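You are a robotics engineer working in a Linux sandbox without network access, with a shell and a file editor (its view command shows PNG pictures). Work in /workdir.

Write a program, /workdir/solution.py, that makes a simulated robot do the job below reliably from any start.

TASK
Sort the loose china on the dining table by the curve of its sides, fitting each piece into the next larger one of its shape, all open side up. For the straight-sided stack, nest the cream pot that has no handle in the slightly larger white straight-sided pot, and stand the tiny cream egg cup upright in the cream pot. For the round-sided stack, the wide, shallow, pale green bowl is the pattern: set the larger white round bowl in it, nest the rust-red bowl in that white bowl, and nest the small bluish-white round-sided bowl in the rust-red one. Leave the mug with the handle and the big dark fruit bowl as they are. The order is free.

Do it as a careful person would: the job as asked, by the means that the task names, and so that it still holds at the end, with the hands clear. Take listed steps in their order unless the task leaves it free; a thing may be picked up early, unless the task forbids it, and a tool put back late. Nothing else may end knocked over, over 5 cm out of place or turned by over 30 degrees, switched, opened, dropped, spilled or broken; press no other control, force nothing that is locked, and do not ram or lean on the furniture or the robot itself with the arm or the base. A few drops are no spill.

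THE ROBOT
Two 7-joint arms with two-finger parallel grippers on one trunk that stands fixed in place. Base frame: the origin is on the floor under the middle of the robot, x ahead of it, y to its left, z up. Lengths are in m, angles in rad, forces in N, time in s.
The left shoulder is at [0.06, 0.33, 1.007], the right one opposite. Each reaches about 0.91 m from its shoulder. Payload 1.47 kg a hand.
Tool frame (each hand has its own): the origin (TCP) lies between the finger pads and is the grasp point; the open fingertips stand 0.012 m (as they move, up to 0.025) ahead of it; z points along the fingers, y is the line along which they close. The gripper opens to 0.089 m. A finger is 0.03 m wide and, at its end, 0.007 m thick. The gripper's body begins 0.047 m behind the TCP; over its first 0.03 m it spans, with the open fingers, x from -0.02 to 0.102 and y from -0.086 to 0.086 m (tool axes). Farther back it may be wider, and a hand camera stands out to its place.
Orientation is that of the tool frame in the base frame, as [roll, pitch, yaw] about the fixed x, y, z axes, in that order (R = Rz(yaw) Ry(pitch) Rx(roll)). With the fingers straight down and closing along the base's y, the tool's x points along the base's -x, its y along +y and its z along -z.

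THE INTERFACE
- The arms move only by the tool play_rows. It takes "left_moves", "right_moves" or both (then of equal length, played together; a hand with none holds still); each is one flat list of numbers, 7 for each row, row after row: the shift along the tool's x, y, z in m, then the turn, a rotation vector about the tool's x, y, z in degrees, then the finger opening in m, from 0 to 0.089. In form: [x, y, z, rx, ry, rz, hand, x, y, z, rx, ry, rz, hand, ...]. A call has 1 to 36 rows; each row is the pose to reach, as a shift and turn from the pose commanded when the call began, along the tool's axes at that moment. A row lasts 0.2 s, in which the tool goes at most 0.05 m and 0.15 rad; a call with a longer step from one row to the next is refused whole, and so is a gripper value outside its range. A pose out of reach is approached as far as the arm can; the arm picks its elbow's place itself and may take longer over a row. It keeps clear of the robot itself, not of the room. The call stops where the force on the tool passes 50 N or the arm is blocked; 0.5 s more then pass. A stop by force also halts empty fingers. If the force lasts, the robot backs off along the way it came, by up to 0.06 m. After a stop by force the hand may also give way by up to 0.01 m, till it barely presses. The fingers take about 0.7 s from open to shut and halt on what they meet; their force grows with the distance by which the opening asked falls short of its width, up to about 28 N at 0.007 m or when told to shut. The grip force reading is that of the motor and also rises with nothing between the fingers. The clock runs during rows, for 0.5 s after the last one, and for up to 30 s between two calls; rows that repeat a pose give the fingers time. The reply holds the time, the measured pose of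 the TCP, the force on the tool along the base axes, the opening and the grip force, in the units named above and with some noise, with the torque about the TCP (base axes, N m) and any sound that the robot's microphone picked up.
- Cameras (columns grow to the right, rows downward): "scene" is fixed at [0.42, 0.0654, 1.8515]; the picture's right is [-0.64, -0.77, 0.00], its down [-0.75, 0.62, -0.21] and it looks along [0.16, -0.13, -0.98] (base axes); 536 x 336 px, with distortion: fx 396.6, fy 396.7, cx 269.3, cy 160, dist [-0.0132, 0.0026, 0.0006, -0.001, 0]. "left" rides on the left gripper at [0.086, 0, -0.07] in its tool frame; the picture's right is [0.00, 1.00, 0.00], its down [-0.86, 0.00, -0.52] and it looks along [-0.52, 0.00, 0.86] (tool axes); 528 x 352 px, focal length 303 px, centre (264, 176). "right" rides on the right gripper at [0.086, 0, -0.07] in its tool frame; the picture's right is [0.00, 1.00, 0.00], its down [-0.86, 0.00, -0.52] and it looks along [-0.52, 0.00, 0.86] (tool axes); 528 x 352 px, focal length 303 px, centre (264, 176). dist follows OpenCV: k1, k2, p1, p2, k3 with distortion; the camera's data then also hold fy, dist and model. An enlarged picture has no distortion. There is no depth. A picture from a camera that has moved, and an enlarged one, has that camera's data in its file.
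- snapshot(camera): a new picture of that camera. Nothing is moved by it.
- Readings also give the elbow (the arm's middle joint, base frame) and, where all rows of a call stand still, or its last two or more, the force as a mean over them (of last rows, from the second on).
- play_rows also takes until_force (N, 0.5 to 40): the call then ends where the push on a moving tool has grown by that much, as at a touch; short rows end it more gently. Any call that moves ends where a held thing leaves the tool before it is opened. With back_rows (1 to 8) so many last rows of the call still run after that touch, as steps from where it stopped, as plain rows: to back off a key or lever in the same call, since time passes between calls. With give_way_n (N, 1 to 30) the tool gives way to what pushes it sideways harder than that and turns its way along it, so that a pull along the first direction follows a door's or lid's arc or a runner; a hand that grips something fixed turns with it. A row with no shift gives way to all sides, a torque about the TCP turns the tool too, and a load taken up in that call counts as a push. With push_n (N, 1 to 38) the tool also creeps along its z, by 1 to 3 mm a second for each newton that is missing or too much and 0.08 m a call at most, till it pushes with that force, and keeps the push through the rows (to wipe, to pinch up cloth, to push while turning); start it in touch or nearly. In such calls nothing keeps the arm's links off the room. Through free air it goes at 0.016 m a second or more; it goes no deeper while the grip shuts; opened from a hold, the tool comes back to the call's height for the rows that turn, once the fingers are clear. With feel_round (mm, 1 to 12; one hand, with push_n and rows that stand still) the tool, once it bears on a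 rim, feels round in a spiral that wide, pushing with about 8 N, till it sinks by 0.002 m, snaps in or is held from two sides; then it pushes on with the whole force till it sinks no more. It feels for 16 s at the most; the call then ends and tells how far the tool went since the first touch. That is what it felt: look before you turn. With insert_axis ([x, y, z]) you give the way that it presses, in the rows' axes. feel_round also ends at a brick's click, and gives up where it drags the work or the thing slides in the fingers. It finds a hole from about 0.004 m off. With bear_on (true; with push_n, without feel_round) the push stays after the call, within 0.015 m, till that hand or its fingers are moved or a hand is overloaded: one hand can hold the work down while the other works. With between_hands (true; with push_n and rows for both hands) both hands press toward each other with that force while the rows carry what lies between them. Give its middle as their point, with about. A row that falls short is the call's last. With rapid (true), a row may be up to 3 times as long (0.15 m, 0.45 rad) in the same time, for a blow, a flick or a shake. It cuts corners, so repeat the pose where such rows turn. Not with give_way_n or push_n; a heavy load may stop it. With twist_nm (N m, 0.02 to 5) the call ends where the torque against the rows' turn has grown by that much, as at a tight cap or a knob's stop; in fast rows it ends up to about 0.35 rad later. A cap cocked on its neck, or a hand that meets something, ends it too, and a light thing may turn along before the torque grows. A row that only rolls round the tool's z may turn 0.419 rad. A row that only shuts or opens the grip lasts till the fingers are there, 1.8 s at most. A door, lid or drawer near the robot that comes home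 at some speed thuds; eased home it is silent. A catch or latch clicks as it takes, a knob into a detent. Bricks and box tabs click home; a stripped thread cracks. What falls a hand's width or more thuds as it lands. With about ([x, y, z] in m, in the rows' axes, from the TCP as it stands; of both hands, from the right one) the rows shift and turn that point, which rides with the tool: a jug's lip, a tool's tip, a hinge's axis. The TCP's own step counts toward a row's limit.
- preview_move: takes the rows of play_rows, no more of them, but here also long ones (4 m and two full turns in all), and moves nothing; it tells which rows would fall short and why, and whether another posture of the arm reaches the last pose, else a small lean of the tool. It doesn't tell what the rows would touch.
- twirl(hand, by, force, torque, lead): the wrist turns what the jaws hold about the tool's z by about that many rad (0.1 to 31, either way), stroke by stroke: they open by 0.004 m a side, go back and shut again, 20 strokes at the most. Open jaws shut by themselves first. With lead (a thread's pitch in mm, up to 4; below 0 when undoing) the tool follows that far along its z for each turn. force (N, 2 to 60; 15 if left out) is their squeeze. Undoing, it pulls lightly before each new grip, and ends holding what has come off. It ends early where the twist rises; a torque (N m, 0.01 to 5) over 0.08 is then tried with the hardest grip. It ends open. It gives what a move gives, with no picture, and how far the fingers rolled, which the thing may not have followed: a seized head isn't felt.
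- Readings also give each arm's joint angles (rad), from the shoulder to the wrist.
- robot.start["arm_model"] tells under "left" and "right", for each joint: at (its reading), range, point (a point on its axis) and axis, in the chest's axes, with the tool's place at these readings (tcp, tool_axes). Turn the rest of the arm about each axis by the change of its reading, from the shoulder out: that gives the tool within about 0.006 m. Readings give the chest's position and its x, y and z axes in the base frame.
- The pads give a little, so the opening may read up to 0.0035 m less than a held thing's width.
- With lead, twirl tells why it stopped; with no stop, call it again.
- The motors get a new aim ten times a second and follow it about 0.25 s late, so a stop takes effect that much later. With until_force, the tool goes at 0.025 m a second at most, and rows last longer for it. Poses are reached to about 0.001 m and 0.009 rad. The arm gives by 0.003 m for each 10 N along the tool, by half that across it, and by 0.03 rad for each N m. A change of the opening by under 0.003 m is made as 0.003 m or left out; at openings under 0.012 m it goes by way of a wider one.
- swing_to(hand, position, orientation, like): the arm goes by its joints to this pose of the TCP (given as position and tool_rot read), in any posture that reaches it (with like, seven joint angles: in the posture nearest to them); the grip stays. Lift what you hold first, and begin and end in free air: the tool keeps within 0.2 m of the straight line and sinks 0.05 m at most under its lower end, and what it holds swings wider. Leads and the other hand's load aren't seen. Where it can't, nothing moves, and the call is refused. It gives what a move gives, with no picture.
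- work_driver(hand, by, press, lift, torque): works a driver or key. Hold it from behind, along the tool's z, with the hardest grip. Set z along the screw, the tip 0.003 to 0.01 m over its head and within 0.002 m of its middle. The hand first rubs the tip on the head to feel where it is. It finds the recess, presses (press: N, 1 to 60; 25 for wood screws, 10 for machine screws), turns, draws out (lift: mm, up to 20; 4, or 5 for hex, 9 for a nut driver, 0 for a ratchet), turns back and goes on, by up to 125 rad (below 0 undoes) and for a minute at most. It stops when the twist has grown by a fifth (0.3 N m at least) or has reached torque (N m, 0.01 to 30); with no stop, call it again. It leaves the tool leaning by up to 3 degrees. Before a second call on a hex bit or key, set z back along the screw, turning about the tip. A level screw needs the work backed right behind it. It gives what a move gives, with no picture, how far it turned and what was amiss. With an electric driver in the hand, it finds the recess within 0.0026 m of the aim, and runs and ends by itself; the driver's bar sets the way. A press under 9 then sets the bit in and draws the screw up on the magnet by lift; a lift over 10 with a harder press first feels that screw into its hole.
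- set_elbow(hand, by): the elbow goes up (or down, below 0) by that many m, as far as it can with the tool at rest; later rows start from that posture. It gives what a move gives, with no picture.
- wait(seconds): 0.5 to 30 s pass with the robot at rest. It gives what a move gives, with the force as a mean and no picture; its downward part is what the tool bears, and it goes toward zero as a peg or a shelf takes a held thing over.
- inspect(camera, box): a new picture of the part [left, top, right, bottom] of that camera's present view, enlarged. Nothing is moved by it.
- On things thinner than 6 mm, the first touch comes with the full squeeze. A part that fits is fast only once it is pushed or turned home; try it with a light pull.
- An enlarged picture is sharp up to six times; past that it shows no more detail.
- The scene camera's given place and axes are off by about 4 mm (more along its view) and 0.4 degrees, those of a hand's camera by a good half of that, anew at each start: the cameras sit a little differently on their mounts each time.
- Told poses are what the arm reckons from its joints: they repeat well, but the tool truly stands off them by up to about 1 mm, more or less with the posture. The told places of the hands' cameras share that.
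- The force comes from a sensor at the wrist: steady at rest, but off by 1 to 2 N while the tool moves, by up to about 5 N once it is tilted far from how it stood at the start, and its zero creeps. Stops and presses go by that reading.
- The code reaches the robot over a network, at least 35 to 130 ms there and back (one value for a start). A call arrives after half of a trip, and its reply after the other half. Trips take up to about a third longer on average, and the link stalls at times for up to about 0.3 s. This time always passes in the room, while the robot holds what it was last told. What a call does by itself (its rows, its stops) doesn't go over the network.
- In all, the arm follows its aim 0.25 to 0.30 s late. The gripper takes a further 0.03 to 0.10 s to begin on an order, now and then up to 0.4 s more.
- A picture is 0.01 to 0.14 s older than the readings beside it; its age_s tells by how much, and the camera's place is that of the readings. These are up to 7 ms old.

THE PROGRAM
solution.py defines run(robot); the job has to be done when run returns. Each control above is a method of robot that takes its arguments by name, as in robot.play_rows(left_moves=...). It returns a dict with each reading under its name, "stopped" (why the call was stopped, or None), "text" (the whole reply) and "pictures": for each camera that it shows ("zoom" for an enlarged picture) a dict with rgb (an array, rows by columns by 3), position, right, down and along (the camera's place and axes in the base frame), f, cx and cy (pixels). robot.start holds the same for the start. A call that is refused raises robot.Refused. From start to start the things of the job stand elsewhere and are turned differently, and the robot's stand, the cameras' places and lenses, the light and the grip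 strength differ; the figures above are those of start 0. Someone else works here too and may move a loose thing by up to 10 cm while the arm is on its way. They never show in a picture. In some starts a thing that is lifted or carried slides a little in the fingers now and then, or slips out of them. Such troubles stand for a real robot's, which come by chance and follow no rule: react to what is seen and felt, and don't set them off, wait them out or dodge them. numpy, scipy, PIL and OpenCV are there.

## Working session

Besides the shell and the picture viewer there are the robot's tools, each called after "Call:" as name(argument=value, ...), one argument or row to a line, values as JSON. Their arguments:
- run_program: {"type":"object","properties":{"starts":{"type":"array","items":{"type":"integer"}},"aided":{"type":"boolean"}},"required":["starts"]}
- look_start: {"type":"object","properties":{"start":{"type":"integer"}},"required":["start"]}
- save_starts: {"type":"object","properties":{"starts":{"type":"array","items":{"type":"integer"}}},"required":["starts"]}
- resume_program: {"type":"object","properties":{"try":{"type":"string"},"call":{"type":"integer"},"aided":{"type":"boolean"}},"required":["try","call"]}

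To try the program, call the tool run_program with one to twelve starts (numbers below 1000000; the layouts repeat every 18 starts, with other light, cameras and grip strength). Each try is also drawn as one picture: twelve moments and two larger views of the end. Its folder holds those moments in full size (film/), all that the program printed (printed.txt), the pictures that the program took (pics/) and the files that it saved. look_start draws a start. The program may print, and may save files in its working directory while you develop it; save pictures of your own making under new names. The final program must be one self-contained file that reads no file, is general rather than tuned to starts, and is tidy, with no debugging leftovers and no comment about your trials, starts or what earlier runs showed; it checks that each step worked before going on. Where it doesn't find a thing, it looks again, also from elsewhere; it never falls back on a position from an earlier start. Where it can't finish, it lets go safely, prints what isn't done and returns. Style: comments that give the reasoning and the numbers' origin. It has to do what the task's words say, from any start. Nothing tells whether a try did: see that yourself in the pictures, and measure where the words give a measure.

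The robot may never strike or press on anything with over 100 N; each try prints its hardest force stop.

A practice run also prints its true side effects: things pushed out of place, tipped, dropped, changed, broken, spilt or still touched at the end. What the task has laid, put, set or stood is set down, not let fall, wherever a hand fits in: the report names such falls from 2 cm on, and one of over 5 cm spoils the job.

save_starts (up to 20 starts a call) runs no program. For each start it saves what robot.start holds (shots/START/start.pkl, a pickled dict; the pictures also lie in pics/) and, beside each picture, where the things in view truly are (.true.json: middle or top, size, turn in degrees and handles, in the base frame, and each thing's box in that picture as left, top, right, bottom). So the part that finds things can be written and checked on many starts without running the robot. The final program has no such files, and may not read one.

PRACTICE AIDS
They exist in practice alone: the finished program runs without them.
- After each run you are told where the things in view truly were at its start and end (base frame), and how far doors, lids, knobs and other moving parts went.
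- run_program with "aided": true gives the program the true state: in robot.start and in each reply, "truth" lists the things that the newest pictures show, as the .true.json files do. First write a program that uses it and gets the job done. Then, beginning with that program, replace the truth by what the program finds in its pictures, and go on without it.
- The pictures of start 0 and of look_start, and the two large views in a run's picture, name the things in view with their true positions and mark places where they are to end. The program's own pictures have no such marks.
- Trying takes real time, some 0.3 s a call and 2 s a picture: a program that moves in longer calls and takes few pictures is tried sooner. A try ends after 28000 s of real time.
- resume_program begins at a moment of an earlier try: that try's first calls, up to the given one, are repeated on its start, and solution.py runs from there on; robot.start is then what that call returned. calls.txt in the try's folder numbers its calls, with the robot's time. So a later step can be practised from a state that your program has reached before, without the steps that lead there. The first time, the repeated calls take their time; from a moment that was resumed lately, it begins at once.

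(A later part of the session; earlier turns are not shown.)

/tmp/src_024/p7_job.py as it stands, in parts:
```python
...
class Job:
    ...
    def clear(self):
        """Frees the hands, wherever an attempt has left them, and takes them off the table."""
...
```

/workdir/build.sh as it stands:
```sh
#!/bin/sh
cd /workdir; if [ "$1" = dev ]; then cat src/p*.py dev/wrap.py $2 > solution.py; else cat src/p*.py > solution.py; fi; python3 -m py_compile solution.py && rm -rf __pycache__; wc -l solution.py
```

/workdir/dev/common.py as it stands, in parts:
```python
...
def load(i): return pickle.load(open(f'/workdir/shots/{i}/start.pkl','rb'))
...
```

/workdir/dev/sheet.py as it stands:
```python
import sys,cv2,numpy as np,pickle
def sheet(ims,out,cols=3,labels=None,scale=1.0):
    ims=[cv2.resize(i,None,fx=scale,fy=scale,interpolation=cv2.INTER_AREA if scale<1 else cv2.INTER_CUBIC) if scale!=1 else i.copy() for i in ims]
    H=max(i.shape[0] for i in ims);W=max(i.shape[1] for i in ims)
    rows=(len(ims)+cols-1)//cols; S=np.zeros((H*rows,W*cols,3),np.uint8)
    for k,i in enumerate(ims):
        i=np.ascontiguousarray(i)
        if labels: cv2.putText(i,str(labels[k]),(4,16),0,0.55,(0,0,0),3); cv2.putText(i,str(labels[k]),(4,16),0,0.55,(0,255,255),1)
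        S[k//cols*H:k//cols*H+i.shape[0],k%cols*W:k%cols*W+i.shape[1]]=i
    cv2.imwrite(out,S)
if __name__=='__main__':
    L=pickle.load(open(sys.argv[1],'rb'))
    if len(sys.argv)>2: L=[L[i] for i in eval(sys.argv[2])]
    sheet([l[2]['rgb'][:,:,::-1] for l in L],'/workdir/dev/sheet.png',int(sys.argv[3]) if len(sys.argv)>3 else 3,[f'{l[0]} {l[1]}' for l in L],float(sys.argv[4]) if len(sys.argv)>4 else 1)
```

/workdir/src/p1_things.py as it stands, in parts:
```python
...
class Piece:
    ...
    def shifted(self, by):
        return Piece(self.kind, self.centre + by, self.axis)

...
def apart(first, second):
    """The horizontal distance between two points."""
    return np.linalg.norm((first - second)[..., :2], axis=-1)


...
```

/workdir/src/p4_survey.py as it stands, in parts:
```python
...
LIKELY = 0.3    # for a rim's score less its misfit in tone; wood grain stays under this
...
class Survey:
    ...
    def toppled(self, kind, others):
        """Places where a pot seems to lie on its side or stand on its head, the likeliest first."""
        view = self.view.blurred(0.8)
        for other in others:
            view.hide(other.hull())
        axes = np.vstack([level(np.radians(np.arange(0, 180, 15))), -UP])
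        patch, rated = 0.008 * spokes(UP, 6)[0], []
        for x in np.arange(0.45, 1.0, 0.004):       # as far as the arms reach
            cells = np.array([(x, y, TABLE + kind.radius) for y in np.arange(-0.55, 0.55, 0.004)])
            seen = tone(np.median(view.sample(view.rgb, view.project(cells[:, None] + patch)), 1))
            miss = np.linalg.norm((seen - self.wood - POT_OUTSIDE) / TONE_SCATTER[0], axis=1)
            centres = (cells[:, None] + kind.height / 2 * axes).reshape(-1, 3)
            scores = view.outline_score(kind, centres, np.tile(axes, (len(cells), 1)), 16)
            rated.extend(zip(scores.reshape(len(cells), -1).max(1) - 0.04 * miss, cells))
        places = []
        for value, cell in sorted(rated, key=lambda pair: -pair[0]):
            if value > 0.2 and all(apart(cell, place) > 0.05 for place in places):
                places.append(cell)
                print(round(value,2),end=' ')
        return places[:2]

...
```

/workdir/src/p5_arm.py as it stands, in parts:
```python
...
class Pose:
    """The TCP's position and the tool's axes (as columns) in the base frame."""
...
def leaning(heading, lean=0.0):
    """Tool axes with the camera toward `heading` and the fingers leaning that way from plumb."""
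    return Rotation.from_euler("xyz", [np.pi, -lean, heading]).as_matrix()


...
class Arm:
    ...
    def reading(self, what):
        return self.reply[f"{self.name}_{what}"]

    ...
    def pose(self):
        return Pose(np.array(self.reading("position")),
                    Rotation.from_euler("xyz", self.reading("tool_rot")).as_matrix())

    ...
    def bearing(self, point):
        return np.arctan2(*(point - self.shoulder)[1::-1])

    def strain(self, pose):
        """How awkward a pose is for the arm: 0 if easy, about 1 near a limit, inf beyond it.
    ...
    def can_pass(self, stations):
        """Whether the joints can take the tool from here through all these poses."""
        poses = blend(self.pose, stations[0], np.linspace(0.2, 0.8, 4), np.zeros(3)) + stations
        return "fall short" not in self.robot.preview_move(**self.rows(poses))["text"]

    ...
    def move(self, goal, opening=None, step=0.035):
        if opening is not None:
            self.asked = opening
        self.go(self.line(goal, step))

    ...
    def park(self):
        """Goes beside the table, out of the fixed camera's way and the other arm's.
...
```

```bash
cd /workdir; cat src/p7_job.py
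```

```text
# ---------------------------------------------------------------------------- the job

FOUND = 0.36        # a rim that is there scores 0.45 to 0.8, wood grain and shadows under 0.3
SURE = 0.5          # a fit that has caught only part of a rim scores less than this
TOUCH = 3           # N; just over what the force reading wanders while the tool moves
ROUNDS = 8          # attempts at one piece; going by way of the other arm takes two
TOURS = 3           # of the whole table for one piece; after these it does not stand open side up
# Seen from 0.36 m, these places cover the part of the table that the arms reach.
LOOKOUTS = np.array([(x, y, TABLE) for y in (0.12, -0.12, 0.36, -0.36) for x in (0.62, 0.82)])


def refit(view, guess, sideways, lengthways=0.002, tilt=1.0):
    """The piece as a hand's camera shows it near the guess; a poor match widens the search."""
    fits = [fit_rim(view, guess, sideways, lengthways, tilt)]
    if fits[0][1] < SURE:
        fits.append(fit_rim(view, guess, 2 * sideways, 2 * lengthways, 2 * tilt))
    piece, score, _ = max(fits, key=lambda fit: fit[1])
    if score < FOUND:
        raise Trouble(f"the {guess.kind.name} is not where it was")
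    return piece


class Job:
    def __init__(self, robot):
        self.robot = robot
        self.arms = [Arm(robot, "left"), Arm(robot, "right")]
        self.placed = {stack: 1 for stack in STACKS}    # how many of its pieces are in place
        self.table = Table()
        self.held = None        # the gripped piece, in the tool frame
        self.failed = []        # grips that have gone wrong
        self.tours = Counter()  # how often each piece has been sought all over the table

    def use(self, arm):
        """Gets the other arm out of this one's way."""
        for other in self.arms:
            if other is not arm:
                other.park()
        return arm

    def clear(self):
        """Frees the hands, wherever an attempt has left them, and takes them off the table."""
        for arm in self.arms:
            if arm.holds():
                arm.feel(arm.pose.shifted((TABLE + TIP - arm.pose.position[2]) * UP), TOUCH)
            if arm.asked == 0:
                arm.grip(PINCH_OPENING)
            rise = TABLE + 0.15 - arm.pose.position[2]      # the swing may sink by 0.05 m
            if rise > 0.01:     # a little toward the shoulder, as the arm may be at full stretch
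                back = -0.3 * level(arm.bearing(arm.pose.position))
                arm.withdraw(arm.pose.shifted(rise * (UP + back)))
        self.use(None)

    # ---- looking

    def open_rims(self):
        """The pieces that nothing covers, with the heights of their rims."""
        pieces = []
        for stack, count in self.placed.items():
            pieces.append(nested(stack[count - 1], (0, 0)))
            pieces.extend(standing(kind, (0, 0)) for kind in stack[count:])
        return {piece.kind: piece.centre[2] for piece in pieces}

    def survey(self):
        self.clear()
        picture = self.robot.snapshot(camera="scene")["pictures"]["scene"]
        view = View(picture, self.table.survey and self.table.survey.view.origin)
        self.table.take(Survey(self.robot, "scene", view, self.open_rims(), self.table.pieces))

    def look_at(self, point, distance=0.23, unlike=None):
        """Points the nearer hand's camera there, `unlike` an earlier view. Returns that arm."""
        for arm in sorted(self.arms, key=lambda arm: apart(arm.shoulder, point)):
            poses = [pose for pose in look_poses(arm, point, distance)
                     if unlike is None or apart(pose.place(arm.mount), unlike.origin) > 0.09]
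            for pose in poses[:4]:
                if self.use(arm).can_pass([pose]):
                    arm.move(pose, WIDE)
                    return arm
        raise Trouble("a place to look at is out of reach")

    def sightings(self, kind):
        """Where a piece may be: where it was last seen, then wherever the hands' cameras see it."""
        if kind in self.table.pieces:
            yield self.table.pieces[kind]
        self.tours[kind] += 1
        if self.tours[kind] > TOURS:
            return
        print(f"Looking for the {kind.name} from elsewhere.")
        for point in LOOKOUTS:
            arm = self.look_at(point, 0.36)
            seen = Survey(self.robot, arm.name, arm.look(), self.open_rims(), {}).pieces
            if kind in seen:
                yield seen[kind]

    def look_for(self, guess, unlike=None):
        """A near view of a piece, without the other china but for what it is to stand in."""
        view = self.look_at(guess.centre, unlike=unlike).look()
        for other in self.table.others(guess.kind):
            if other.kind not in HOSTS[guess.kind]:
                view.hide(other.hull())
        return view

    def locate(self, kind, loose):
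        """Finds a piece and measures it from near by. Returns it with that picture."""
        others = self.table.others(kind)
        for guess in self.sightings(kind):
            view = self.look_for(guess)
            piece, score, _ = fit_rim(view, guess, 0.01, 0.002, 1)
            if score < SURE or loose and piece.touches(others):
                piece, score = search_rim([view, self.look_for(guess, view)], guess, others)
            if score > SURE:
                self.table.note(piece)
                return piece, view
        raise Trouble(f"the {kind.name} is not to be seen")

    def check_stack(self, stack):
        """Measures a stack from its top piece outward. Returns that piece."""
        top, view = self.locate(stack[self.placed[stack] - 1], loose=False)
        piece = top
        for kind in reversed(HOSTS[top.kind]):
            view.hide(piece.rim())
            play = kind.radius - piece.kind.radius
            host, score, _ = fit_rim(view, nested(kind, piece.centre), 0.001 + play / 2, 0.001, 0.5)
            if score < FOUND or not piece.sits_in(nested(kind, host.centre)):
                self.placed[stack] -= 1
                raise Trouble(f"the {piece.kind.name} is not in its place")
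            piece = nested(kind, host.centre)
            self.table.note(piece)
        return nested(top.kind, top.centre)

    # ---- one piece

    def pick(self, plan, piece):
        """Pinches the piece, which is measured twice on the way in case it has been moved."""
        arm, pinch = plan.arm, plan.pinch
        near = piece.kind.depth + 0.018     # the fingertips stand that far over the rim
        for standoff, sideways in ((STANDOFF, 0.004), (near, 0.002)):
            arm.move(pinch.backed(pose_for(pinch.held, piece, plan.pick), standoff), PINCH_OPENING)
            piece = refit(arm.look(), piece, sideways)
        pose = pose_for(pinch.held, piece, plan.pick)
        arm.move(pinch.backed(pose, near - 0.008))
        if arm.feel(pose, TOUCH + 2):       # a finger that only brushes the wall may go on
            raise Trouble(f"a finger met something at the {piece.kind.name}")
        arm.grip(0)
        if not arm.holds():
            raise Trouble(f"the fingers missed the {piece.kind.name}")
        return piece

    def check_hold(self, plan):
        """Measures how the piece sits in the fingers. Returns the picture."""
        arm, kind = plan.arm, plan.pinch.kind
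        if not arm.holds():
            raise Trouble(f"the {kind.name} slipped out of the fingers")
        view = arm.look()
        fits = [fit_rim(view, arm.pose.carrying(self.held), 0.003, 0.004, 4)]
        if fits[0][1] < SURE:
            centres, axes = plan.pinch.slid(arm.pose)
            best = np.argmax(view.rim_score(kind, centres, axes, 36)[0])
            fits.append(fit_rim(view, Piece(kind, centres[best], axes[best]), 0.002, 0.002, 2))
        piece, score, _ = max(fits, key=lambda fit: fit[1])
        if score < FOUND:
            raise Trouble(f"the {kind.name} has shifted in the fingers")
        self.held = arm.pose.holding(piece)
        return view

    def carry(self, arm, goal, heading):
        """Takes the held piece, level, to above its goal."""
        piece = arm.pose.carrying(self.held)
        way = route(piece, goal, self.table)
        if piece.tilt > 9:      # its foot swings out as it is levelled, so it is lifted clear first
            arm.move(arm.pose.shifted(way[0] - piece.centre), step=0.01)
        poses = carry_poses(self.held, way, arm.pose.heading, heading, 0.022)
        arm.go(arm.line(poses[0], 0.02, self.held.centre) + poses[1:])

    def lower(self, arm, goal, heading):
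        """Lowers the held piece till it touches. Returns how far that is above its goal."""
        seat = pose_for(self.held, goal, heading)
        arm.move(seat.shifted((arm.pose.carrying(self.held).centre[2] - goal.centre[2]) * UP))
        arm.feel(seat.shifted(-0.006 * UP), TOUCH)      # past it by twice the height's error
        return arm.pose.position[2] - seat.position[2]

    def let_go(self, plan, goal):
        """Opens the fingers just enough and draws them back."""
        arm = plan.arm
        self.table.pieces[goal.kind] = goal
        arm.grip(arm.reading("opening") + 0.009)    # the pads' give takes up to 3.5 mm of it
        arm.withdraw(plan.pinch.backed(arm.pose))

    def put(self, plan, goal, host):
        arm, kind = plan.arm, goal.kind
        view = self.check_hold(plan)
        if host:
            view.hide(arm.pose.carrying(self.held).hull())
            goal = upright(refit(view, host, 0.002, 0.001, 0.5), host.centre[2]).seat(kind)
            inward = unit((goal.centre - pose_for(self.held, goal, plan.put).position) * [1, 1, 0])
            goal = goal.shifted(kind.aside * inward)
        gap = self.lower(arm, goal, plan.put)
        if not arm.holds():
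            raise Trouble(f"the {kind.name} slipped out of the fingers")
        # Where no finger fits between the two walls, the outer one lands on the host's rim.
        if gap > kind.depth + 0.004:
            raise Trouble(f"the {kind.name} does not go down into its place")
        self.let_go(plan, goal)

    def transfer(self, plan, piece, goal, host):
        """Brings a piece to its goal or, if that fails, back to where it stood."""
        arm, kind = plan.arm, piece.kind
        piece = self.pick(plan, piece)
        self.held = arm.pose.holding(piece)
        try:
            # A short lift first: the piece has to come along by at least half of it.
            arm.move(arm.pose.shifted(0.018 * UP), step=0.01)
            self.check_hold(plan)
            if arm.pose.carrying(self.held).foot[2] < piece.foot[2] + 0.009:
                raise Trouble(f"the {kind.name} slides in the fingers")
            self.carry(arm, goal, plan.put)
            self.put(plan, goal, host)
        except (Trouble, self.robot.Refused):
            if arm.holds() and piece.stands:
                self.carry(arm, piece, plan.pick)
                self.lower(arm, piece, plan.pick)
                self.let_go(plan, piece)
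            else:
                self.table.pieces[kind] = standing(kind, arm.pose.carrying(self.held).centre)
            raise

    def choose(self, options, piece, goal):
        """The best of the plans that the arm's joints can carry out, rather not one that failed."""
        way = route(piece, goal, self.table)
        options = sorted(options, key=lambda plan: plan.cost + self.failed.count(plan.grip))
        for plan in options[:8]:
            pinch = plan.pinch
            pick, put = pose_for(pinch.held, piece, plan.pick), pose_for(pinch.held, goal, plan.put)
            carry = carry_poses(pinch.held, way, plan.pick, plan.put, 0.06)
            stations = [pinch.backed(pick), pick, *carry, put, pinch.backed(put)]
            if self.use(plan.arm).can_pass(stations):
                return plan
        raise Trouble(f"no arm can bring the {piece.kind.name} to its place")

    def bring(self, piece, host):
        """Sets a piece in its host and returns True or, if no arm reaches both well, sets it
        down between the two arms."""
        kind, goal = piece.kind, host.seat(piece.kind)
        options = plans(self.arms, piece, goal, self.table)
        cost = options[0].cost if options else np.inf
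        if cost > 3:        # near the arm's limits; a second grip counts as a cost of 2
            relayed, spot, first_legs = relay(self.arms, piece, goal, self.table)
            if relayed + 2 < cost:
                goal, host, options = spot, None, first_legs
        plan = self.choose(options, piece, goal)
        print(f"The {plan.arm.name} arm sets the {kind.name} "
              + (f"in the {host.kind.name}." if host else "down for the other arm."))
        try:
            self.transfer(plan, piece, goal, host)
        except Trouble:
            self.failed.append(plan.grip)
            raise
        return host is not None

    # ---- the whole

    def build(self, stack):
        """Works at a stack till a look shows it complete. Returns whether it is.

        Each round checks what the last one has set in, and takes it off the count if it is amiss.
        """
        rounds = Counter()
        while rounds[self.placed[stack]] < ROUNDS:
            rounds[self.placed[stack]] += 1
            try:
                self.survey()
                if self.placed[stack] == len(stack):
                    self.check_stack(stack)
                    return True
                piece, _ = self.locate(stack[self.placed[stack]], loose=True)
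                host = self.check_stack(stack)
                if piece.sits_in(host) or self.bring(piece, host):
                    self.placed[stack] += 1
            except (Trouble, self.robot.Refused) as trouble:
                print(f"Setback: {trouble}.")
        return False


def run(robot):
    job = Job(robot)
    # The first stack is checked again at the end, as it has stood unwatched.
    done = {stack: job.build(stack) for stack in STACKS + STACKS[:1]}
    try:
        job.clear()
    except (Trouble, robot.Refused) as trouble:
        print(f"The hands are not drawn right back: {trouble}.")
    for stack in STACKS:
        if not done[stack]:
            left = ", ".join(kind.name for kind in stack[job.placed[stack]:]) or "the last check"
            print(f"Not done in the {stack[0].name}: {left}.")
```

```bash
cd /workdir; for f in wrap shim drop2 collect summ t_out2 t_top falls common; do echo "=== $f"; cat dev/$f.py; done; ls runs | tail -30
```

```text
=== wrap


# ======== dev logging (not part of the final program)
import pickle as _pk, time as _tm, traceback as _tb, sys as _sys
_TN={'egg cup':EGG_CUP,'sugar pot':CREAM_POT,'sugar basin':WHITE_POT,'dessert dish':SMALL_BOWL,'soup bowl':RED_BOWL,'cereal bowl':WHITE_BOWL,'pasta bowl':GREEN_BOWL}
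_LOG=[]; _S={'truth':{},'n':0,'t':0}
def _true(kind):
    for n,o in _S['truth'].items():
        if _TN.get(n) is kind: return o
def _brief(o): return f"{o['name']} {o.get('centre')} tilt {o.get('tilt')} z {o.get('foot_top_z')}"
class _Proxy:
    def __init__(s,r): s._r=r; s.start=r.start; s.Refused=r.Refused; s._note(r.start)
    def _note(s,rep):
        for o in rep.get('truth') or []: _S['truth'][o['name']]=o
        _S['t']=rep.get('t',_S['t'])
    def __getattr__(s,name):
        f=getattr(s._r,name)
        def call(**k):
            rep=f(**k); _S['n']+=1; s._note(rep)
            pics={c:{**p,'rgb':cv2.imencode('.png',np.asarray(p['rgb'])[:,:,::-1])[1]} for c,p in (rep.get('pictures') or {}).items()}
            _LOG.append(dict(n=_S['n'],call=name,args=k,rep={**{a:b for a,b in rep.items() if a not in('pictures','arm_model')},'pictures':pics}))
            if name in('play_rows','swing_to'):
                h=k.get('hand') or ('left' if 'left_moves' in k else 'right')
                hold=''
                if rep[h+'_opening']<0.03 and _S.get('kind') and _true(_S['kind']):
                    o=_true(_S['kind']); hold=f" | {o['centre']} tilt {o['tilt']} z {o['foot_top_z']}"
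                print(f"   #{_S['n']} t{rep['t']:.1f} {name[:5]} {h[0]} {len(k.get(h+'_moves',[]))//7}r p{rep[h+'_position']} F{rep[h+'_force']} q{np.round(rep[h+'_joint angles'],1).tolist()} op {rep[h+'_opening']} {rep[h+'_finger_force']}{hold} {(rep['stopped'] or '')[:50]}{' SOUND '+str(rep['sound']) if rep.get('sound') else ''}")
            if name=='preview_move' and 'fall short' in rep['text']: print('   preview',rep['text'][:300])
            return rep
        return call
_fit_rim=fit_rim
def fit_rim(view,guess,*a,**k):
    r=_fit_rim(view,guess,*a,**k); o=_true(guess.kind); p=r[0]; err=''
    if o and o.get('centre'):
        mid=p.centre-p.axis*p.kind.height/2; err=f"err {np.round((mid-o['centre'])*1e3,1)} true tilt {o['tilt']}"
    _LOG.append(dict(n=_S['n'],call='fit',kind=guess.kind.name,guess=(guess.centre,guess.axis),spread=a,fit=(p.centre,p.axis),score=r[1],seen=r[2],origin=view.origin,truth=dict(_S['truth'])))
    print(f"     {'SURVEY' if view.origin[2]>1.5 else ''}fit #{_S['n']} {guess.kind.name} at {np.round(p.centre,3)} moved {np.round((p.centre-guess.centre)*1e3,1)} tilt {p.tilt:.1f} score {r[1]:.2f} seen {r[2]:.2f} {err}")
    return r
_pick=Job.pick
def _pick2(self,plan,piece,*a,**k):
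    _S['kind']=piece.kind
    print(f"  PLAN {plan.arm.name} side {plan.pinch.side} slant {np.degrees(plan.pinch.slant):.0f} pick {np.degrees(plan.pick):.0f} put {np.degrees(plan.put):.0f} cost {plan.cost:.1f}")
    return _pick(self,plan,piece,*a,**k)
Job.pick=_pick2
_run=run
def run(robot):
    np.set_printoptions(suppress=True,legacy='1.25'); t0=_tm.time()
    try: _run(_Proxy(robot))
    except Exception: _tb.print_exc(file=_sys.stdout)
    finally:
        _pk.dump(_LOG,open('log.pkl','wb')); print('robot t',_S['t'],'calls',_S['n'],'cpu',round(_tm.process_time()),'real',round(_tm.time()-t0)); print('\n'*1700)
_search_rim=search_rim
def search_rim(views,guess,others):
    t0=_tm.process_time(); r=_search_rim(views,guess,others); o=_true(guess.kind); p=r[0]; err=''
    if o and o.get('centre'):
        mid=p.centre-p.axis*p.kind.height/2; err=f"err {np.round((mid-o['centre'])*1e3,1)} true tilt {o['tilt']}"
    _LOG.append(dict(n=_S['n'],call='search',kind=guess.kind.name,guess=(guess.centre,guess.axis),others=[(q.kind.name,q.centre,q.axis) for q in others],fit=(p.centre,p.axis),score=r[1],origins=[v.origin for v in views],truth=dict(_S['truth'])))
    print(f"     SEARCH #{_S['n']} {guess.kind.name} at {np.round(p.centre,3)} moved {np.round((p.centre-guess.centre)*1e3,1)} tilt {p.tilt:.1f} score {r[1]:.2f} {err} cpu {_tm.process_time()-t0:.0f}")
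    return r
_call_limit=1100
_survey=Job.survey
def _survey2(self):
    if _S['n']>_call_limit or _S['t']>1000: raise RuntimeError('dev limit')
    return _survey(self)
Job.survey=_survey2
=== shim

_call_limit=5000
def _survey2(self):
    if _S['t']>4000: raise RuntimeError('dev limit')
    return _survey(self)
Job.survey=_survey2
_run3=run
class _R:
    def __init__(s,r,st): s._r=r; s.start=st
    def __getattr__(s,n): return getattr(s._r,n)
def run(robot):
    r=robot.play_rows(left_moves=[0,0,0,0,0,0,.089]*6,right_moves=[0,0,0,0,0,0,.089]*6)
    P={h:robot.snapshot(camera=h)['pictures'][h] for h in('left','right')}
    _run3(_R(robot,{**r,'pictures':P}))
=== drop2

# ======== dev: forced drops in motion near the host, then views
_carry=Job.carry; _rng=np.random.default_rng(); _CNT=Counter()
class _Stop(Exception): pass
def _views(job,kind):
    job.survey(); o=_true(kind); p=np.array(o['centre']); v=job.table.survey.view
    last=job.table.pieces[kind]
    _LOG.append(dict(call='state',n=_S['n'],kind=kind.name,last=(last.centre,last.axis),scene_origin=v.origin,truth=dict(_S['truth']),pieces={k.name:(q.centre,q.axis) for k,q in job.table.pieces.items()}))
    c=v.project(last.centre); size=v.rgb.shape[1::-1]
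    job.robot.inspect(camera='scene',box=[int(x) for x in np.r_[np.maximum(c-[110,70],0),np.minimum(c+[110,70],size)]])
    print('  PARKED at call',_S['n'])
    view=None
    for i in range(2):
        arm=job.look_at(p+[0,0,0.02]+_rng.normal(0,0.005,3),unlike=view); view=arm.look()
        _LOG.append(dict(call='view',n=_S['n'],origin=view.origin,pose=(arm.pose.position,arm.pose.rotation),cam=arm.name,truth=dict(_S['truth'])))
def _carry2(self,arm,goal,heading):
    k=goal.kind
    if 'victim' not in _S: _S['victim']=_VICTIM()
    if goal.foot[2]<TABLE+0.003 or k is not _S['victim'] or _CNT[k]>=_NDROP: return _carry(self,arm,goal,heading)
    host=HOSTS[k][-1]; piece=arm.pose.carrying(self.held); _CNT[k]+=1
    way=route(piece,goal,self.table)
    if piece.tilt>9: arm.move(arm.pose.shifted(way[0]-piece.centre),step=0.01)
    poses=carry_poses(self.held,way,arm.pose.heading,heading,0.022)
    d=_rng.uniform(0.0,0.05+k.radius+0.02)
    poses=arm.line(poses[0],0.02,self.held.centre)+poses[1:]+[poses[-1]]*3
    n=([0]+[i for i,p in enumerate(poses) if apart(p.carrying(self.held).centre,goal.centre)>d])[-1]
    n=max(n,2)
    if n>15: arm.go(poses[:n-15]); poses=poses[n-15:]; n=15
    m=arm.rows(poses[:n+3])[arm.name+'_moves']
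    for i in range(max(n-1,0),n+3):
        if 7*i+6<len(m): m[7*i+6]=0.018
    arm.reply=arm.robot.play_rows(**{arm.name+'_moves':m}); arm.grip(0.02); arm.grip(0)
    arm.robot.snapshot(camera='scene'); arm.robot.snapshot(camera=arm.name)
    o=_true(k); print(f"  DROP {k.name} at {d:.3f} -> off host {apart(np.array(o['centre']),goal.centre):.3f} z {o['centre'][2]} tilt {o['tilt']}")
    _S['dropped']=k
    raise Trouble("forced drop")
Job.carry=_carry2
=== collect
_VICTIM=lambda: EGG_CUP if _rng.random()<0.6 else CREAM_POT
_NDROP=4
_transfer=Job.transfer
def _transfer2(self,plan,piece,goal,host):
    try: return _transfer(self,plan,piece,goal,host)
    except Trouble:
        k=_S.pop('dropped',None)
        if k and _true(k)['tilt']>8:
            _views(self,k); raise _Stop()
        if k and _true(k)['centre'][2]>0.79:
            # in place: take it out again
            self.survey(); p,_=self.locate(k,loose=False)
            spot=standing(k,piece.centre); pl=self.choose(plans(self.arms,p,spot,self.table),p,spot)
            _transfer(self,pl,p,spot,None)
        raise
Job.transfer=_transfer2
def _go(robot):
    try: Job(robot).build(STACKS[0])
    except _Stop: pass
_run=_go
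=== summ
from logs import *
import re
for run in sorted(glob.glob('/workdir/runs/'+sys.argv[1]+'*')):
    if not os.path.exists(run+'/log.pkl'): continue
    L=pickle.load(open(run+'/log.pkl','rb')); truth={}; kind=None; out=[]; tg=0; held=False; mins=[]
    for l in L:
        if l['call']=='search': continue
        if l['call']=='fit':
            if l['origin'][2]<1.5:
                if not held: kind=KN[l['kind']]
                if l['score']<0.47: mins.append(f"#{l['n']}{l['kind'][:3]}{l['score']:.2f}")
            continue
        before=dict(truth); r=l['rep']
        for o in r.get('truth') or []: truth[o['name']]=o
        if l['call']!='play_rows': continue
        h='left' if 'left_moves' in l['args'] else 'right'; m=l['args'][h+'_moves']
        a,b=true_piece(before,kind) if kind else None,true_piece(truth,kind) if kind else None
        if m==[0]*7: held=True; tg=r['t']; out.append(f"| {kind.name[:3]} {h[0]}"); continue
        if held and m[-1]>0:
            held=False
            if a and b: out.append(f"fall{(a['foot_top_z'][0]-b['foot_top_z'][0])*1e3:.0f}"+(f" tilt{a['tilt']}>{b['tilt']}" if max(a['tilt'],b['tilt'])>3 else ''))
        elif held and r[h+'_opening']<0.002:
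            held=False; out.append(f"SLIP#{l['n']} +{r['t']-tg:.1f}s tcpz {r[h+'_position'][2]:.3f} -> tilt {b and b['tilt']} {b and b['foot_top_z']}")
        elif held and b and b['tilt']>6: out.append(f"slid#{l['n']}+{r['t']-tg:.1f}s:{b['tilt']}")
    print(run.split('/')[-1],' '.join(out))
    print('    end tilts',[true_piece(truth,k)['tilt'] for k in KINDS if true_piece(truth,k)],'low',' '.join(mins))
    for s in open(run+'/printed.txt'):
        if re.match(r'Setback|Looking|Not done|Traceback|     SEARCH|  DROP ',s): print('    ',s.strip()[:170])
=== t_out2
from falls import *
S=states('030_*')
# the two natural ones
for run in('028_start308','029_start300'):
    L=pickle.load(open('/workdir/runs/'+run+'/log.pkl','rb')); V=[]
    for i,l in enumerate(L):
        if l['call']=='view':
            v=View(unpack(L[i-1]['rep']['pictures'][l['cam']]),l['origin']); pose=Pose(*l['pose']); T=l['truth']
            for side in(1,-1): v.hide(pose.place(finger_corners(WIDE,side)))
            V.append(v)
    oth=[Piece(k,np.array(true_piece(T,k)['centre'])+k.height/2*UP,UP) for k in KINDS if k is not EGG_CUP and true_piece(T,k)]
    for a,b in((0,1),(1,2),(0,2)): S.append(dict(run=run,kind=EGG_CUP,true=true_piece(T,EGG_CUP),views=[V[a],V[b]],others=oth))
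def drawo(im,M,v,p):
    o=spokes(p.axis,40)[0]
    for P,c in((p.centre+p.kind.radius*o,(0,0,255)),(p.foot+(p.kind.base+WALL)*o,(255,0,0))):
        for q in v.project(P)@M[:,:2].T+M[:,2]: cv2.circle(im,tuple(np.int32(q)),1,c,-1)
from multiprocessing import Pool
def one(i):
    s=S[i]; k=s['kind']; c=np.array(s['true']['centre']); t0=time.time()
    for v in s['views']:
        for o in s['others']:
            if o.kind not in HOSTS[k]: v.hide(o.hull())
    g=standing(k,c+np.random.default_rng(i).normal(0,0.01,3))
    r,rs=search_rim(s['views'],g,s['others']); t1=time.time()
    p,sc=search_outline(s['views'],g,s['others'])
    txt=f"{s['run'][-3:]} {k.name} true {s['true']['tilt']} | rim {rs:.2f} tilt {r.tilt:.0f} err {np.linalg.norm(r.middle-c)*1e3:.0f} | outline {sc:.2f} tilt {p.tilt:.0f} err {np.round((p.middle-c)*1e3,1)} lift {p.lift*1e3:.1f} t {t1-t0:.1f} {time.time()-t1:.1f}"
    ims=[]
    for v in s['views']:
        im,M=crop(v,c,0.06,200); drawo(im,M,v,p); ims.append(im)
    return txt,ims
if __name__=='__main__':
    cv2.setNumThreads(0)
    R=[one(i) for i in range(len(S))]
    for t,_ in R: print(t)
    sheet([i for _,ims in R for i in ims],'sheet.png',6,[t[:3] for t,ims in R for i in ims])
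=== t_top
from falls import *
def survey_of(v):
    s=Survey.__new__(Survey); s.view=v; top=TopView(v,TABLE+0.053); ahead=(abs(top.points[...,0]-0.75)<0.2)&(abs(top.points[...,1])<0.35)
    s.wood=tone(np.median(top.rgb[ahead&top.rgb.any(2)],0)); return s
if __name__=='__main__':
  for s in states('030_*'):
    t0=time.time(); P=survey_of(s['scene']).toppled(s['kind'],s['others'])
    print(' ->',s['run'][-3:],s['true']['tilt'],[round(apart(p,np.array(s['true']['centre']))*1e3) for p in P],round(time.time()-t0,1))
  L=pickle.load(open('/workdir/runs/030_start401/log.pkl','rb'))
  sc=[l for l in L if l['call']=='snapshot' and l['args']['camera']=='scene'][-1]
  T={}
  for l in L:
    for o in (l.get('rep') or {}).get('truth') or []: T[o['name']]=o
  oth=[Piece(k,np.array(true_piece(T,k)['centre'])+k.height/2*UP,UP) for k in KINDS if k is not EGG_CUP and true_piece(T,k)]
  print(survey_of(View(unpack(sc['rep']['pictures']['scene']))).toppled(EGG_CUP,oth))
=== falls
from logs import *
def states(pattern):
    out=[]
    for run in sorted(glob.glob('/workdir/runs/'+pattern)):
        if not os.path.exists(run+'/log.pkl'): continue
        L=pickle.load(open(run+'/log.pkl','rb')); s=None; scene=None
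        for i,l in enumerate(L):
            if l['call']=='snapshot' and l['args']['camera']=='scene': scene=l['rep']['pictures']['scene']
            if l['call']=='state':
                k=KN[l['kind']]
                s=dict(run=run,kind=k,last=Piece(k,*l['last']),true=true_piece(l['truth'],k),scene=View(unpack(scene),l['scene_origin']),
                       zoom=View(unpack(L[i+1]['rep']['pictures']['zoom']),l['scene_origin']),views=[],
                       others=[Piece(KN[n],*q) for n,q in l['pieces'].items() if KN[n] is not k]); out.append(s)
            if l['call']=='view' and s:
                v=View(unpack(L[i-1]['rep']['pictures'][l['cam']]),l['origin']); pose=Pose(*l['pose'])
                for side in(1,-1): v.hide(pose.place(finger_corners(WIDE,side)))
                s['views'].append(v)
    return out
def crop(v,p,half=0.075,size=220):
    c=v.project(np.array(p)); h=half*v.focal[0]/np.linalg.norm(np.array(p)-v.origin); sc=size/(2*h)
    M=np.array([[sc,0,size/2-sc*c[0]],[0,sc,size/2-sc*c[1]]]); return cv2.warpAffine(np.uint8(v.rgb[:,:,::-1]),M,(size,size),flags=cv2.INTER_CUBIC),M
if __name__=='__main__':
    ims=[];lab=[]
    for s in states('030_*'):
        for v in [s['zoom']]+s['views']: ims.append(crop(v,s['true']['centre'])[0]); lab.append(f"{s['run'][-3:]} {s['true']['tilt']}")
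        print(s['run'][-3:],s['kind'].name,s['true']['tilt'],'from last',round(apart(s['last'].centre,np.array(s['true']['centre'])),3))
    sheet(ims,'sheet.png',6,lab)
=== common
import sys,os,pickle,json,glob,time; sys.path.insert(0,'/workdir/dev')
from sheet import sheet
exec(''.join(open(f).read() for f in sorted(glob.glob('/workdir/src/p*.py'))))
KINDS=STACKS[0]+STACKS[1]
TN={'egg cup':EGG_CUP,'sugar pot':CREAM_POT,'sugar basin':WHITE_POT,'dessert dish':SMALL_BOWL,'soup bowl':RED_BOWL,'cereal bowl':WHITE_BOWL,'pasta bowl':GREEN_BOWL}
STARTS=sorted(int(x) for x in os.listdir('/workdir/shots'))
def load(i): return pickle.load(open(f'/workdir/shots/{i}/start.pkl','rb'))
def true_start(i):
    T={}
    for c in ('scene','left','right'):
        for o in json.load(open(f'/workdir/shots/{i}/pics/000_{c}.true.json'))['things']:
            n={'sugar basin1':'sugar basin','pasta bowl4':'pasta bowl'}.get(o['name'],o['name'])
            if n in TN: T[TN[n]]=Piece(TN[n],np.array([*(o.get('centre') or o['top'])[:2],0.76+TN[n].height]),UP)
    return T
def tool(st,h): return np.array(st[h+'_position']),Rotation.from_euler('xyz',st[h+'_tool_rot']).as_matrix()
np.set_printoptions(suppress=True,linewidth=200,legacy='1.25')
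024_start300
024_start301
024_start302
024_start303
024_start304
024_start305
024_start306
024_start307
024_start308
024_start309
024_start310
024_start311
025_start300
025_start308
026_start308
027_start300
028_start308
029_start300
030_start400
030_start401
030_start402
030_start403
030_start404
030_start405
030_start406
030_start407
030_start408
030_start409
030_start410
030_start411
```

```bash
cd /workdir; python3 - <<'E'
s=open('src/p4_survey.py').read()
s=s.replace("""            if value > 0.2 and all(apart(cell, place) > 0.05 for place in places):
                places.append(cell)
                print(round(value,2),end=' ')
""","""            if value > 0.9 * LIKELY and all(apart(cell, place) > 0.05 for place in places):
                places.append(cell)
""")
open('src/p4_survey.py','w').write(s)
E
cd dev; time python3 t_out2.py; cat logs.py
```

```text
400 egg cup true 11 | rim 0.65 tilt 13 err 1 | outline 0.56 tilt 166 err [ 0.8 -0.7  2.1] lift -0.0 t 5.2 6.7
402 cream pot true 85 | rim 0.43 tilt 68 err 163 | outline 0.53 tilt 87 err [1.2 0.4 1.8] lift -0.7 t 5.1 6.7
403 egg cup true 87 | rim 0.44 tilt 70 err 128 | outline 0.54 tilt 86 err [ 0.5 -0.5  0.7] lift 0.5 t 5.2 6.8
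404 cream pot true 85 | rim 0.44 tilt 20 err 96 | outline 0.55 tilt 83 err [ 0.5 -1.9 -0.1] lift -0.4 t 5.1 6.8
405 cream pot true 48 | rim 0.41 tilt 21 err 86 | outline 0.51 tilt 51 err [-0.9  0.4 -2.2] lift -3.0 t 5.2 6.8
406 egg cup true 87 | rim 0.48 tilt 79 err 109 | outline 0.48 tilt 85 err [ 2.3 -2.5  0.3] lift 0.5 t 5.1 6.6
407 egg cup true 87 | rim 0.49 tilt 68 err 120 | outline 0.59 tilt 87 err [-0.1  2.6 -0.6] lift -1.3 t 5.1 6.7
408 egg cup true 87 | rim 0.47 tilt 18 err 94 | outline 0.59 tilt 88 err [-0.5 -0.7  1.7] lift 0.5 t 5.1 6.7
409 egg cup true 87 | rim 0.29 tilt 77 err 162 | outline 0.58 tilt 88 err [0.3 0.9 1.1] lift -0.1 t 5.2 6.8
410 egg cup true 87 | rim 0.44 tilt 32 err 113 | outline 0.61 tilt 85 err [ 1.2  0.7 -0.1] lift 0.2 t 5.2 6.6
411 egg cup true 86 | rim 0.46 tilt 24 err 76 | outline 0.50 tilt 88 err [1.  0.9 0.4] lift -0.6 t 5.2 6.9
308 egg cup true 87 | rim 0.34 tilt 18 err 5 | outline 0.53 tilt 87 err [0.7 2.2 0.7] lift 0.0 t 5.2 6.9
308 egg cup true 87 | rim 0.31 tilt 67 err 12 | outline 0.60 tilt 85 err [ 1.7  1.8 -0.2] lift -0.1 t 5.1 6.6
308 egg cup true 87 | rim 0.57 tilt 25 err 176 | outline 0.53 tilt 87 err [0.2 2.  0.6] lift 0.0 t 5.2 6.9
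300 egg cup true 51 | rim 0.44 tilt 61 err 28 | outline 0.61 tilt 53 err [ 0.3 -1.5  2.1] lift 12.5 t 5.3 6.7
300 egg cup true 51 | rim 0.62 tilt 51 err 3 | outline 0.62 tilt 52 err [ 0.2 -1.2  2.6] lift 13.0 t 5.3 6.9
300 egg cup true 51 | rim 0.45 tilt 32 err 14 | outline 0.63 tilt 51 err [ 0.4 -2.   3.1] lift 13.4 t 5.2 6.5
from common import *
KN={k.name:k for k in KINDS}
def unpack(p): return {**p,'rgb':cv2.imdecode(p['rgb'],1)[:,:,::-1]}
def true_piece(truth,kind):
    for n,o in truth.items():
        if TN.get(n) is kind and o.get('centre'): return o
def hand_fits(run):
    """every fit made in a hand picture: dict with picture, readings, truth"""
    L=pickle.load(open(run+'/log.pkl','rb')); st={}; out=[]; pic=None; k=0
    for l in L:
        if l['call']=='search': continue
        if l['call']=='fit':
            if l['origin'][2]<1.5: out.append({**l,'pic':pic,'cam':cam,'st':dict(st),'run':run,'second':k>0}); k+=1
        else:
            st.update({a:b for a,b in l['rep'].items() if a!='pictures'})
            if l['call']=='snapshot': cam=l['args']['camera']; pic=l['rep']['pictures'][cam]; k=0
    return out
def view_of(f):
    p=unpack(f['pic']); pose=Pose(*tool(f['st'],f['cam'])); v=View(p,pose.place(mount(f['run'],f['cam'])) if '013_' in f['run'] else f['origin'])
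    for s in(1,-1): v.hide(pose.place(finger_corners(f['st'][f['cam']+'_opening'],s)))
    return v,pose
def draw(img,v,piece,col,sc=1):
    o=spokes(piece.axis,60)[0]
    for p in v.project(piece.centre+piece.kind.radius*o-BEVEL*piece.axis): cv2.circle(img,tuple(np.int32((p+.5)*sc)),1,col,-1)

_M={}
def mount(run,h):
    if (run,h) not in _M:
        s=load(int(run.split('start')[1])); _M[run,h]=camera_mount(s['pictures'][h],*tool(s,h),s[h+'_opening'])
    return _M[run,h]
real	3m24.786s
user	3m9.169s
sys	0m15.219s
```

```bash
cd /workdir/dev; cmp ../solution.py /tmp/solution_024.py && echo same; python3 - <<'E'
from common import *
s=load(0)
for j in s['arm_model']['left']['joints'] if isinstance(s['arm_model']['left'],dict) and 'joints' in s['arm_model']['left'] else [s['arm_model']['left']]: print(j)
for i in (0,3,7):
    for o in json.load(open(f'/workdir/shots/{i}/pics/000_scene.true.json'))['things']: print(i,o['name'],o.get('centre') or o.get('top'),o.get('size'))
ims=[cv2.cvtColor(np.uint8(load(i)['pictures']['scene']['rgb']),cv2.COLOR_RGB2BGR) for i in (0,3,7,12)]
cv2.imwrite('sheet2.png',np.vstack([np.hstack(ims[:2]),np.hstack(ims[2:])]))
E
```

```text
same
{'at': [0.68155, -0.30037, -0.25621, 2.08514, -0.07645, 1.34757, -2.68763], 'range': [[-3.05433, 3.05433], [-2.02458, 2.05949], [-3.05433, 3.05433], [-0.05236, 3.15905], [-3.05433, 3.05433], [-1.65806, 3.10669], [-3.05433, 3.05433]], 'point': [[0.06, 0.33, 0.0], [0.06, 0.33, 0.0], [-0.0073, 0.3846, 0.2799], [0.0387, 0.3644, 0.2949], [0.357, 0.2159, 0.2946], [0.357, 0.2159, 0.2946], [0.4253, 0.1826, 0.1977]], 'axis': [[0.0, 0.0, -1.0], [0.63, 0.7766, 0.0], [0.2297, -0.1864, -0.9553], [0.4215, 0.9037, -0.0749], [-0.8767, 0.4273, 0.2209], [0.438, 0.899, -0.0004], [-0.0003, 0.0006, 1.0]], 'slides': [False, False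, False, False, False, False, False], 'tcp': [0.4254, 0.1825, 0.0479], 'tool_axes': [[-1.0, -0.0006, -0.0003], [-0.0006, 1.0, -0.0006], [0.0003, -0.0006, -1.0]]}
0 sugar pot [0.532, 0.029, 0.788] [0.08, 0.076, 0.055]
0 sugar basin1 [0.748, -0.105, 0.765] [0.061, 0.061]
0 egg cup [0.53, -0.059, 0.784] [0.048, 0.046, 0.048]
0 counter sugar [0.532, 0.029, 0.765] [0.048, 0.048]
0 cereal bowl [0.589, -0.204, 0.788] [0.15, 0.146, 0.056]
0 pasta bowl4 [0.81, 0.11, 0.767] [0.095, 0.095]
0 soup bowl [0.597, 0.2, 0.791] [0.14, 0.136, 0.061]
0 cereal bowl4 [0.589, -0.204, 0.767] [0.061, 0.061]
0 dessert dish [0.834, -0.292, 0.783] [0.11, 0.107, 0.046]
0 soup bowl3 [0.597, 0.2, 0.767] [0.055, 0.055]
3 sugar pot [0.552, -0.004, 0.788] [0.08, 0.076, 0.055]
3 sugar basin1 [0.816, -0.137, 0.765] [0.061, 0.061]
3 egg cup [0.644, 0.028, 0.784] [0.048, 0.046, 0.048]
3 counter sugar [0.552, -0.004, 0.765] [0.048, 0.048]
3 cereal bowl [0.63, -0.23, 0.788] [0.15, 0.146, 0.056]
3 pasta bowl4 [0.81, 0.11, 0.767] [0.095, 0.095]
3 soup bowl [0.61, 0.21, 0.791] [0.14, 0.136, 0.061]
3 cereal bowl4 [0.63, -0.23, 0.767] [0.061, 0.061]
3 dessert dish [0.817, -0.304, 0.783] [0.11, 0.107, 0.046]
3 soup bowl3 [0.61, 0.21, 0.767] [0.055, 0.055]
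7 sugar pot [0.536, -0.048, 0.788] [0.08, 0.076, 0.055]
7 sugar basin1 [0.806, -0.127, 0.765] [0.061, 0.061]
7 egg cup [0.674, -0.084, 0.784] [0.048, 0.046, 0.048]
7 counter sugar [0.536, -0.048, 0.765] [0.048, 0.048]
7 cereal bowl [0.63, -0.23, 0.788] [0.15, 0.146, 0.056]
7 pasta bowl4 [0.81, 0.11, 0.767] [0.095, 0.095]
7 soup bowl [0.61, 0.21, 0.791] [0.14, 0.136, 0.061]
7 cereal bowl4 [0.63, -0.23, 0.767] [0.061, 0.061]
7 dessert dish [0.793, -0.297, 0.784] [0.11, 0.107, 0.046]
7 soup bowl3 [0.61, 0.21, 0.767] [0.055, 0.055]
```

View /workdir/dev/sheet2.png

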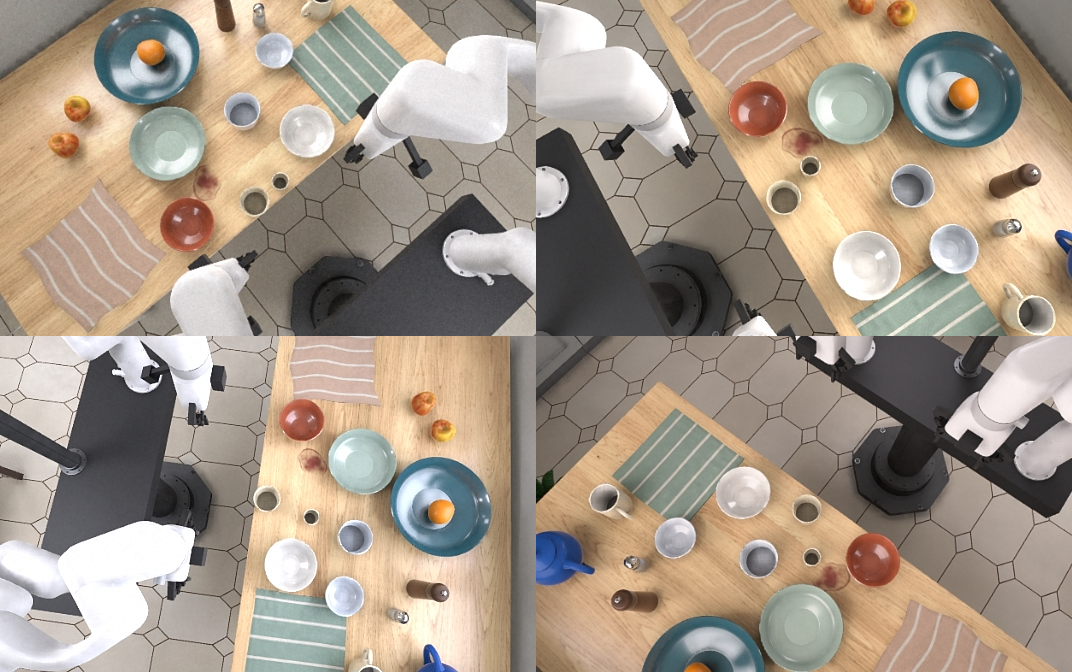

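```bash
cd /workdir; cat > /tmp/h.py <<'E'

def _go(robot):
    job=Job(robot); job.clear()
    for arm in job.arms[:1]:
      for spot in ([0.6,0.0,0.9],[0.7,-0.1,0.9]):
        spot=np.array(spot)
        for turn in (0,45,-45):
            h=arm.bearing(spot)+np.radians(turn)
            try:
                arm.move(Pose(spot,leaning(h)),0.05)
                goal=Pose(spot,leaning(h,np.radians(70)))
                print('TRY',spot,turn,'strain',arm.strain(goal),arm.can_pass([goal]))
                arm.move(goal); print('   elbow',arm.reading('elbow'),'err',Rotation.from_matrix(arm.pose.rotation.T@goal.rotation).magnitude())
                arm.move(goal.shifted(-0.07*goal.rotation[:,2]))
            except (Trouble,robot.Refused) as t: print('TROUBLE',t)
            arm.park()
_run=_go
E
./build.sh dev /tmp/h.py
```

```text
1406 solution.py
```

Call:
run_program(
  starts=[3],
  aided=true,
)

```text
start 3: the program ran to its end; ended at 73 s after 23 calls; force stops 0; side effects: none; picture: runs/031_start3/film.png
truly, at the start (base frame, m): sugar pot middle [0.552, -0.004, 0.788], turned 83.0 degrees; sugar basin1 top [0.816, -0.137, 0.765], turned 24.0 degrees; egg cup middle [0.644, 0.028, 0.784], turned 156.0 degrees; counter sugar top [0.552, -0.004, 0.765], turned 83.0 degrees; cereal bowl middle [0.63, -0.23, 0.788], turned 90.0 degrees; pasta bowl4 top [0.81, 0.11, 0.767], turned 90.0 degrees; soup bowl middle [0.61, 0.21, 0.791], turned 90.0 degrees; cereal bowl4 top [0.63, -0.23, 0.767], turned 90.0 degrees; dessert dish middle [0.817, -0.304, 0.783], turned -161.0 degrees; soup bowl3 top [0.61, 0.21, 0.767], turned 90.0 degrees
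truly, at the end (base frame, m): sugar pot middle [0.552, -0.004, 0.788], turned 83.0 degrees; sugar basin1 top [0.816, -0.137, 0.765], turned 24.0 degrees; egg cup middle [0.644, 0.028, 0.784], turned 156.0 degrees; counter sugar top [0.552, -0.004, 0.765], turned 83.0 degrees; cereal bowl middle [0.63, -0.23, 0.788], turned 90.0 degrees; pasta bowl4 top [0.81, 0.11, 0.767], turned 90.0 degrees; soup bowl middle [0.61, 0.21, 0.791], turned 90.0 degrees; cereal bowl4 top [0.63, -0.23, 0.767], turned 90.0 degrees; dessert dish middle [0.817, -0.304, 0.783], turned -161.0 degrees; soup bowl3 top [0.61, 0.21, 0.767], turned 90.0 degrees; napkin middle [0.679, -0.448, 0.761], its own corners [[0.818, -0.585, 0.761], [0.808, -0.31, 0.76], [0.541, -0.311, 0.766], [0.541, -0.589, 0.761]], 98% lying open; napkin middle [0.697, 0.453, 0.761], its own corners [[0.867, 0.32, 0.762], [0.833, 0.6, 0.764], [0.547, 0.575, 0.761], [0.58, 0.296, 0.761]], 100% lying open
truly, parts that move: left dining table drawer slides from 0 (shut) to 605 (open) mm: 0 at the start, 0 to 0 on the way, 0 at the end; right dining table drawer slides from 0 (shut) to 605 (open) mm: 0 at the start, 0 to 0 on the way, 0 at the end
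-0.9, 1.7, 0.2] op 0.05 0.0 
TROUBLE the left arm falls short of its aim
   #19 t55.5 swing l 0r p[0.3796, 0.5792, 1.029] F[0.0, -0.2, 0.2] q[-2.3, 0.9, 2.1, 2.1, -0.7, 1.6, 0.7] op 0.05 0.1 
   #20 t60.7 play_ l 22r p[0.6649, -0.0329, 0.9129] F[-0.1, -0.3, -0.3] q[0.4, 1.2, 0.8, 0.3, -0.8, 1.7, 0.9] op 0.05 0.1 
TROUBLE the left arm falls short of its aim
   #21 t64.5 swing l 0r p[0.3805, 0.5792, 1.0298] F[0.2, 0.2, 0.1] q[-2.3, 0.9, 2.1, 2.1, -0.7, 1.6, 0.6] op 0.05 0.1 
   #22 t69.4 play_ l 22r p[0.6664, -0.0306, 0.9139] F[0.2, -0.1, 0.1] q[0.4, 1.3, 1.0, 0.3, -1.0, 1.7, -0.5] op 0.05 0.1 
TROUBLE the left arm falls short of its aim
   #23 t73.2 swing l 0r p[0.3803, 0.579, 1.03] F[0.1, -0.2, -0.1] q[-2.3, 0.9, 2.1, 2.1, -0.7, 1.6, 0.6] op 0.05 0.0 
robot t 73.2 calls 23 cpu 1 real 118
```

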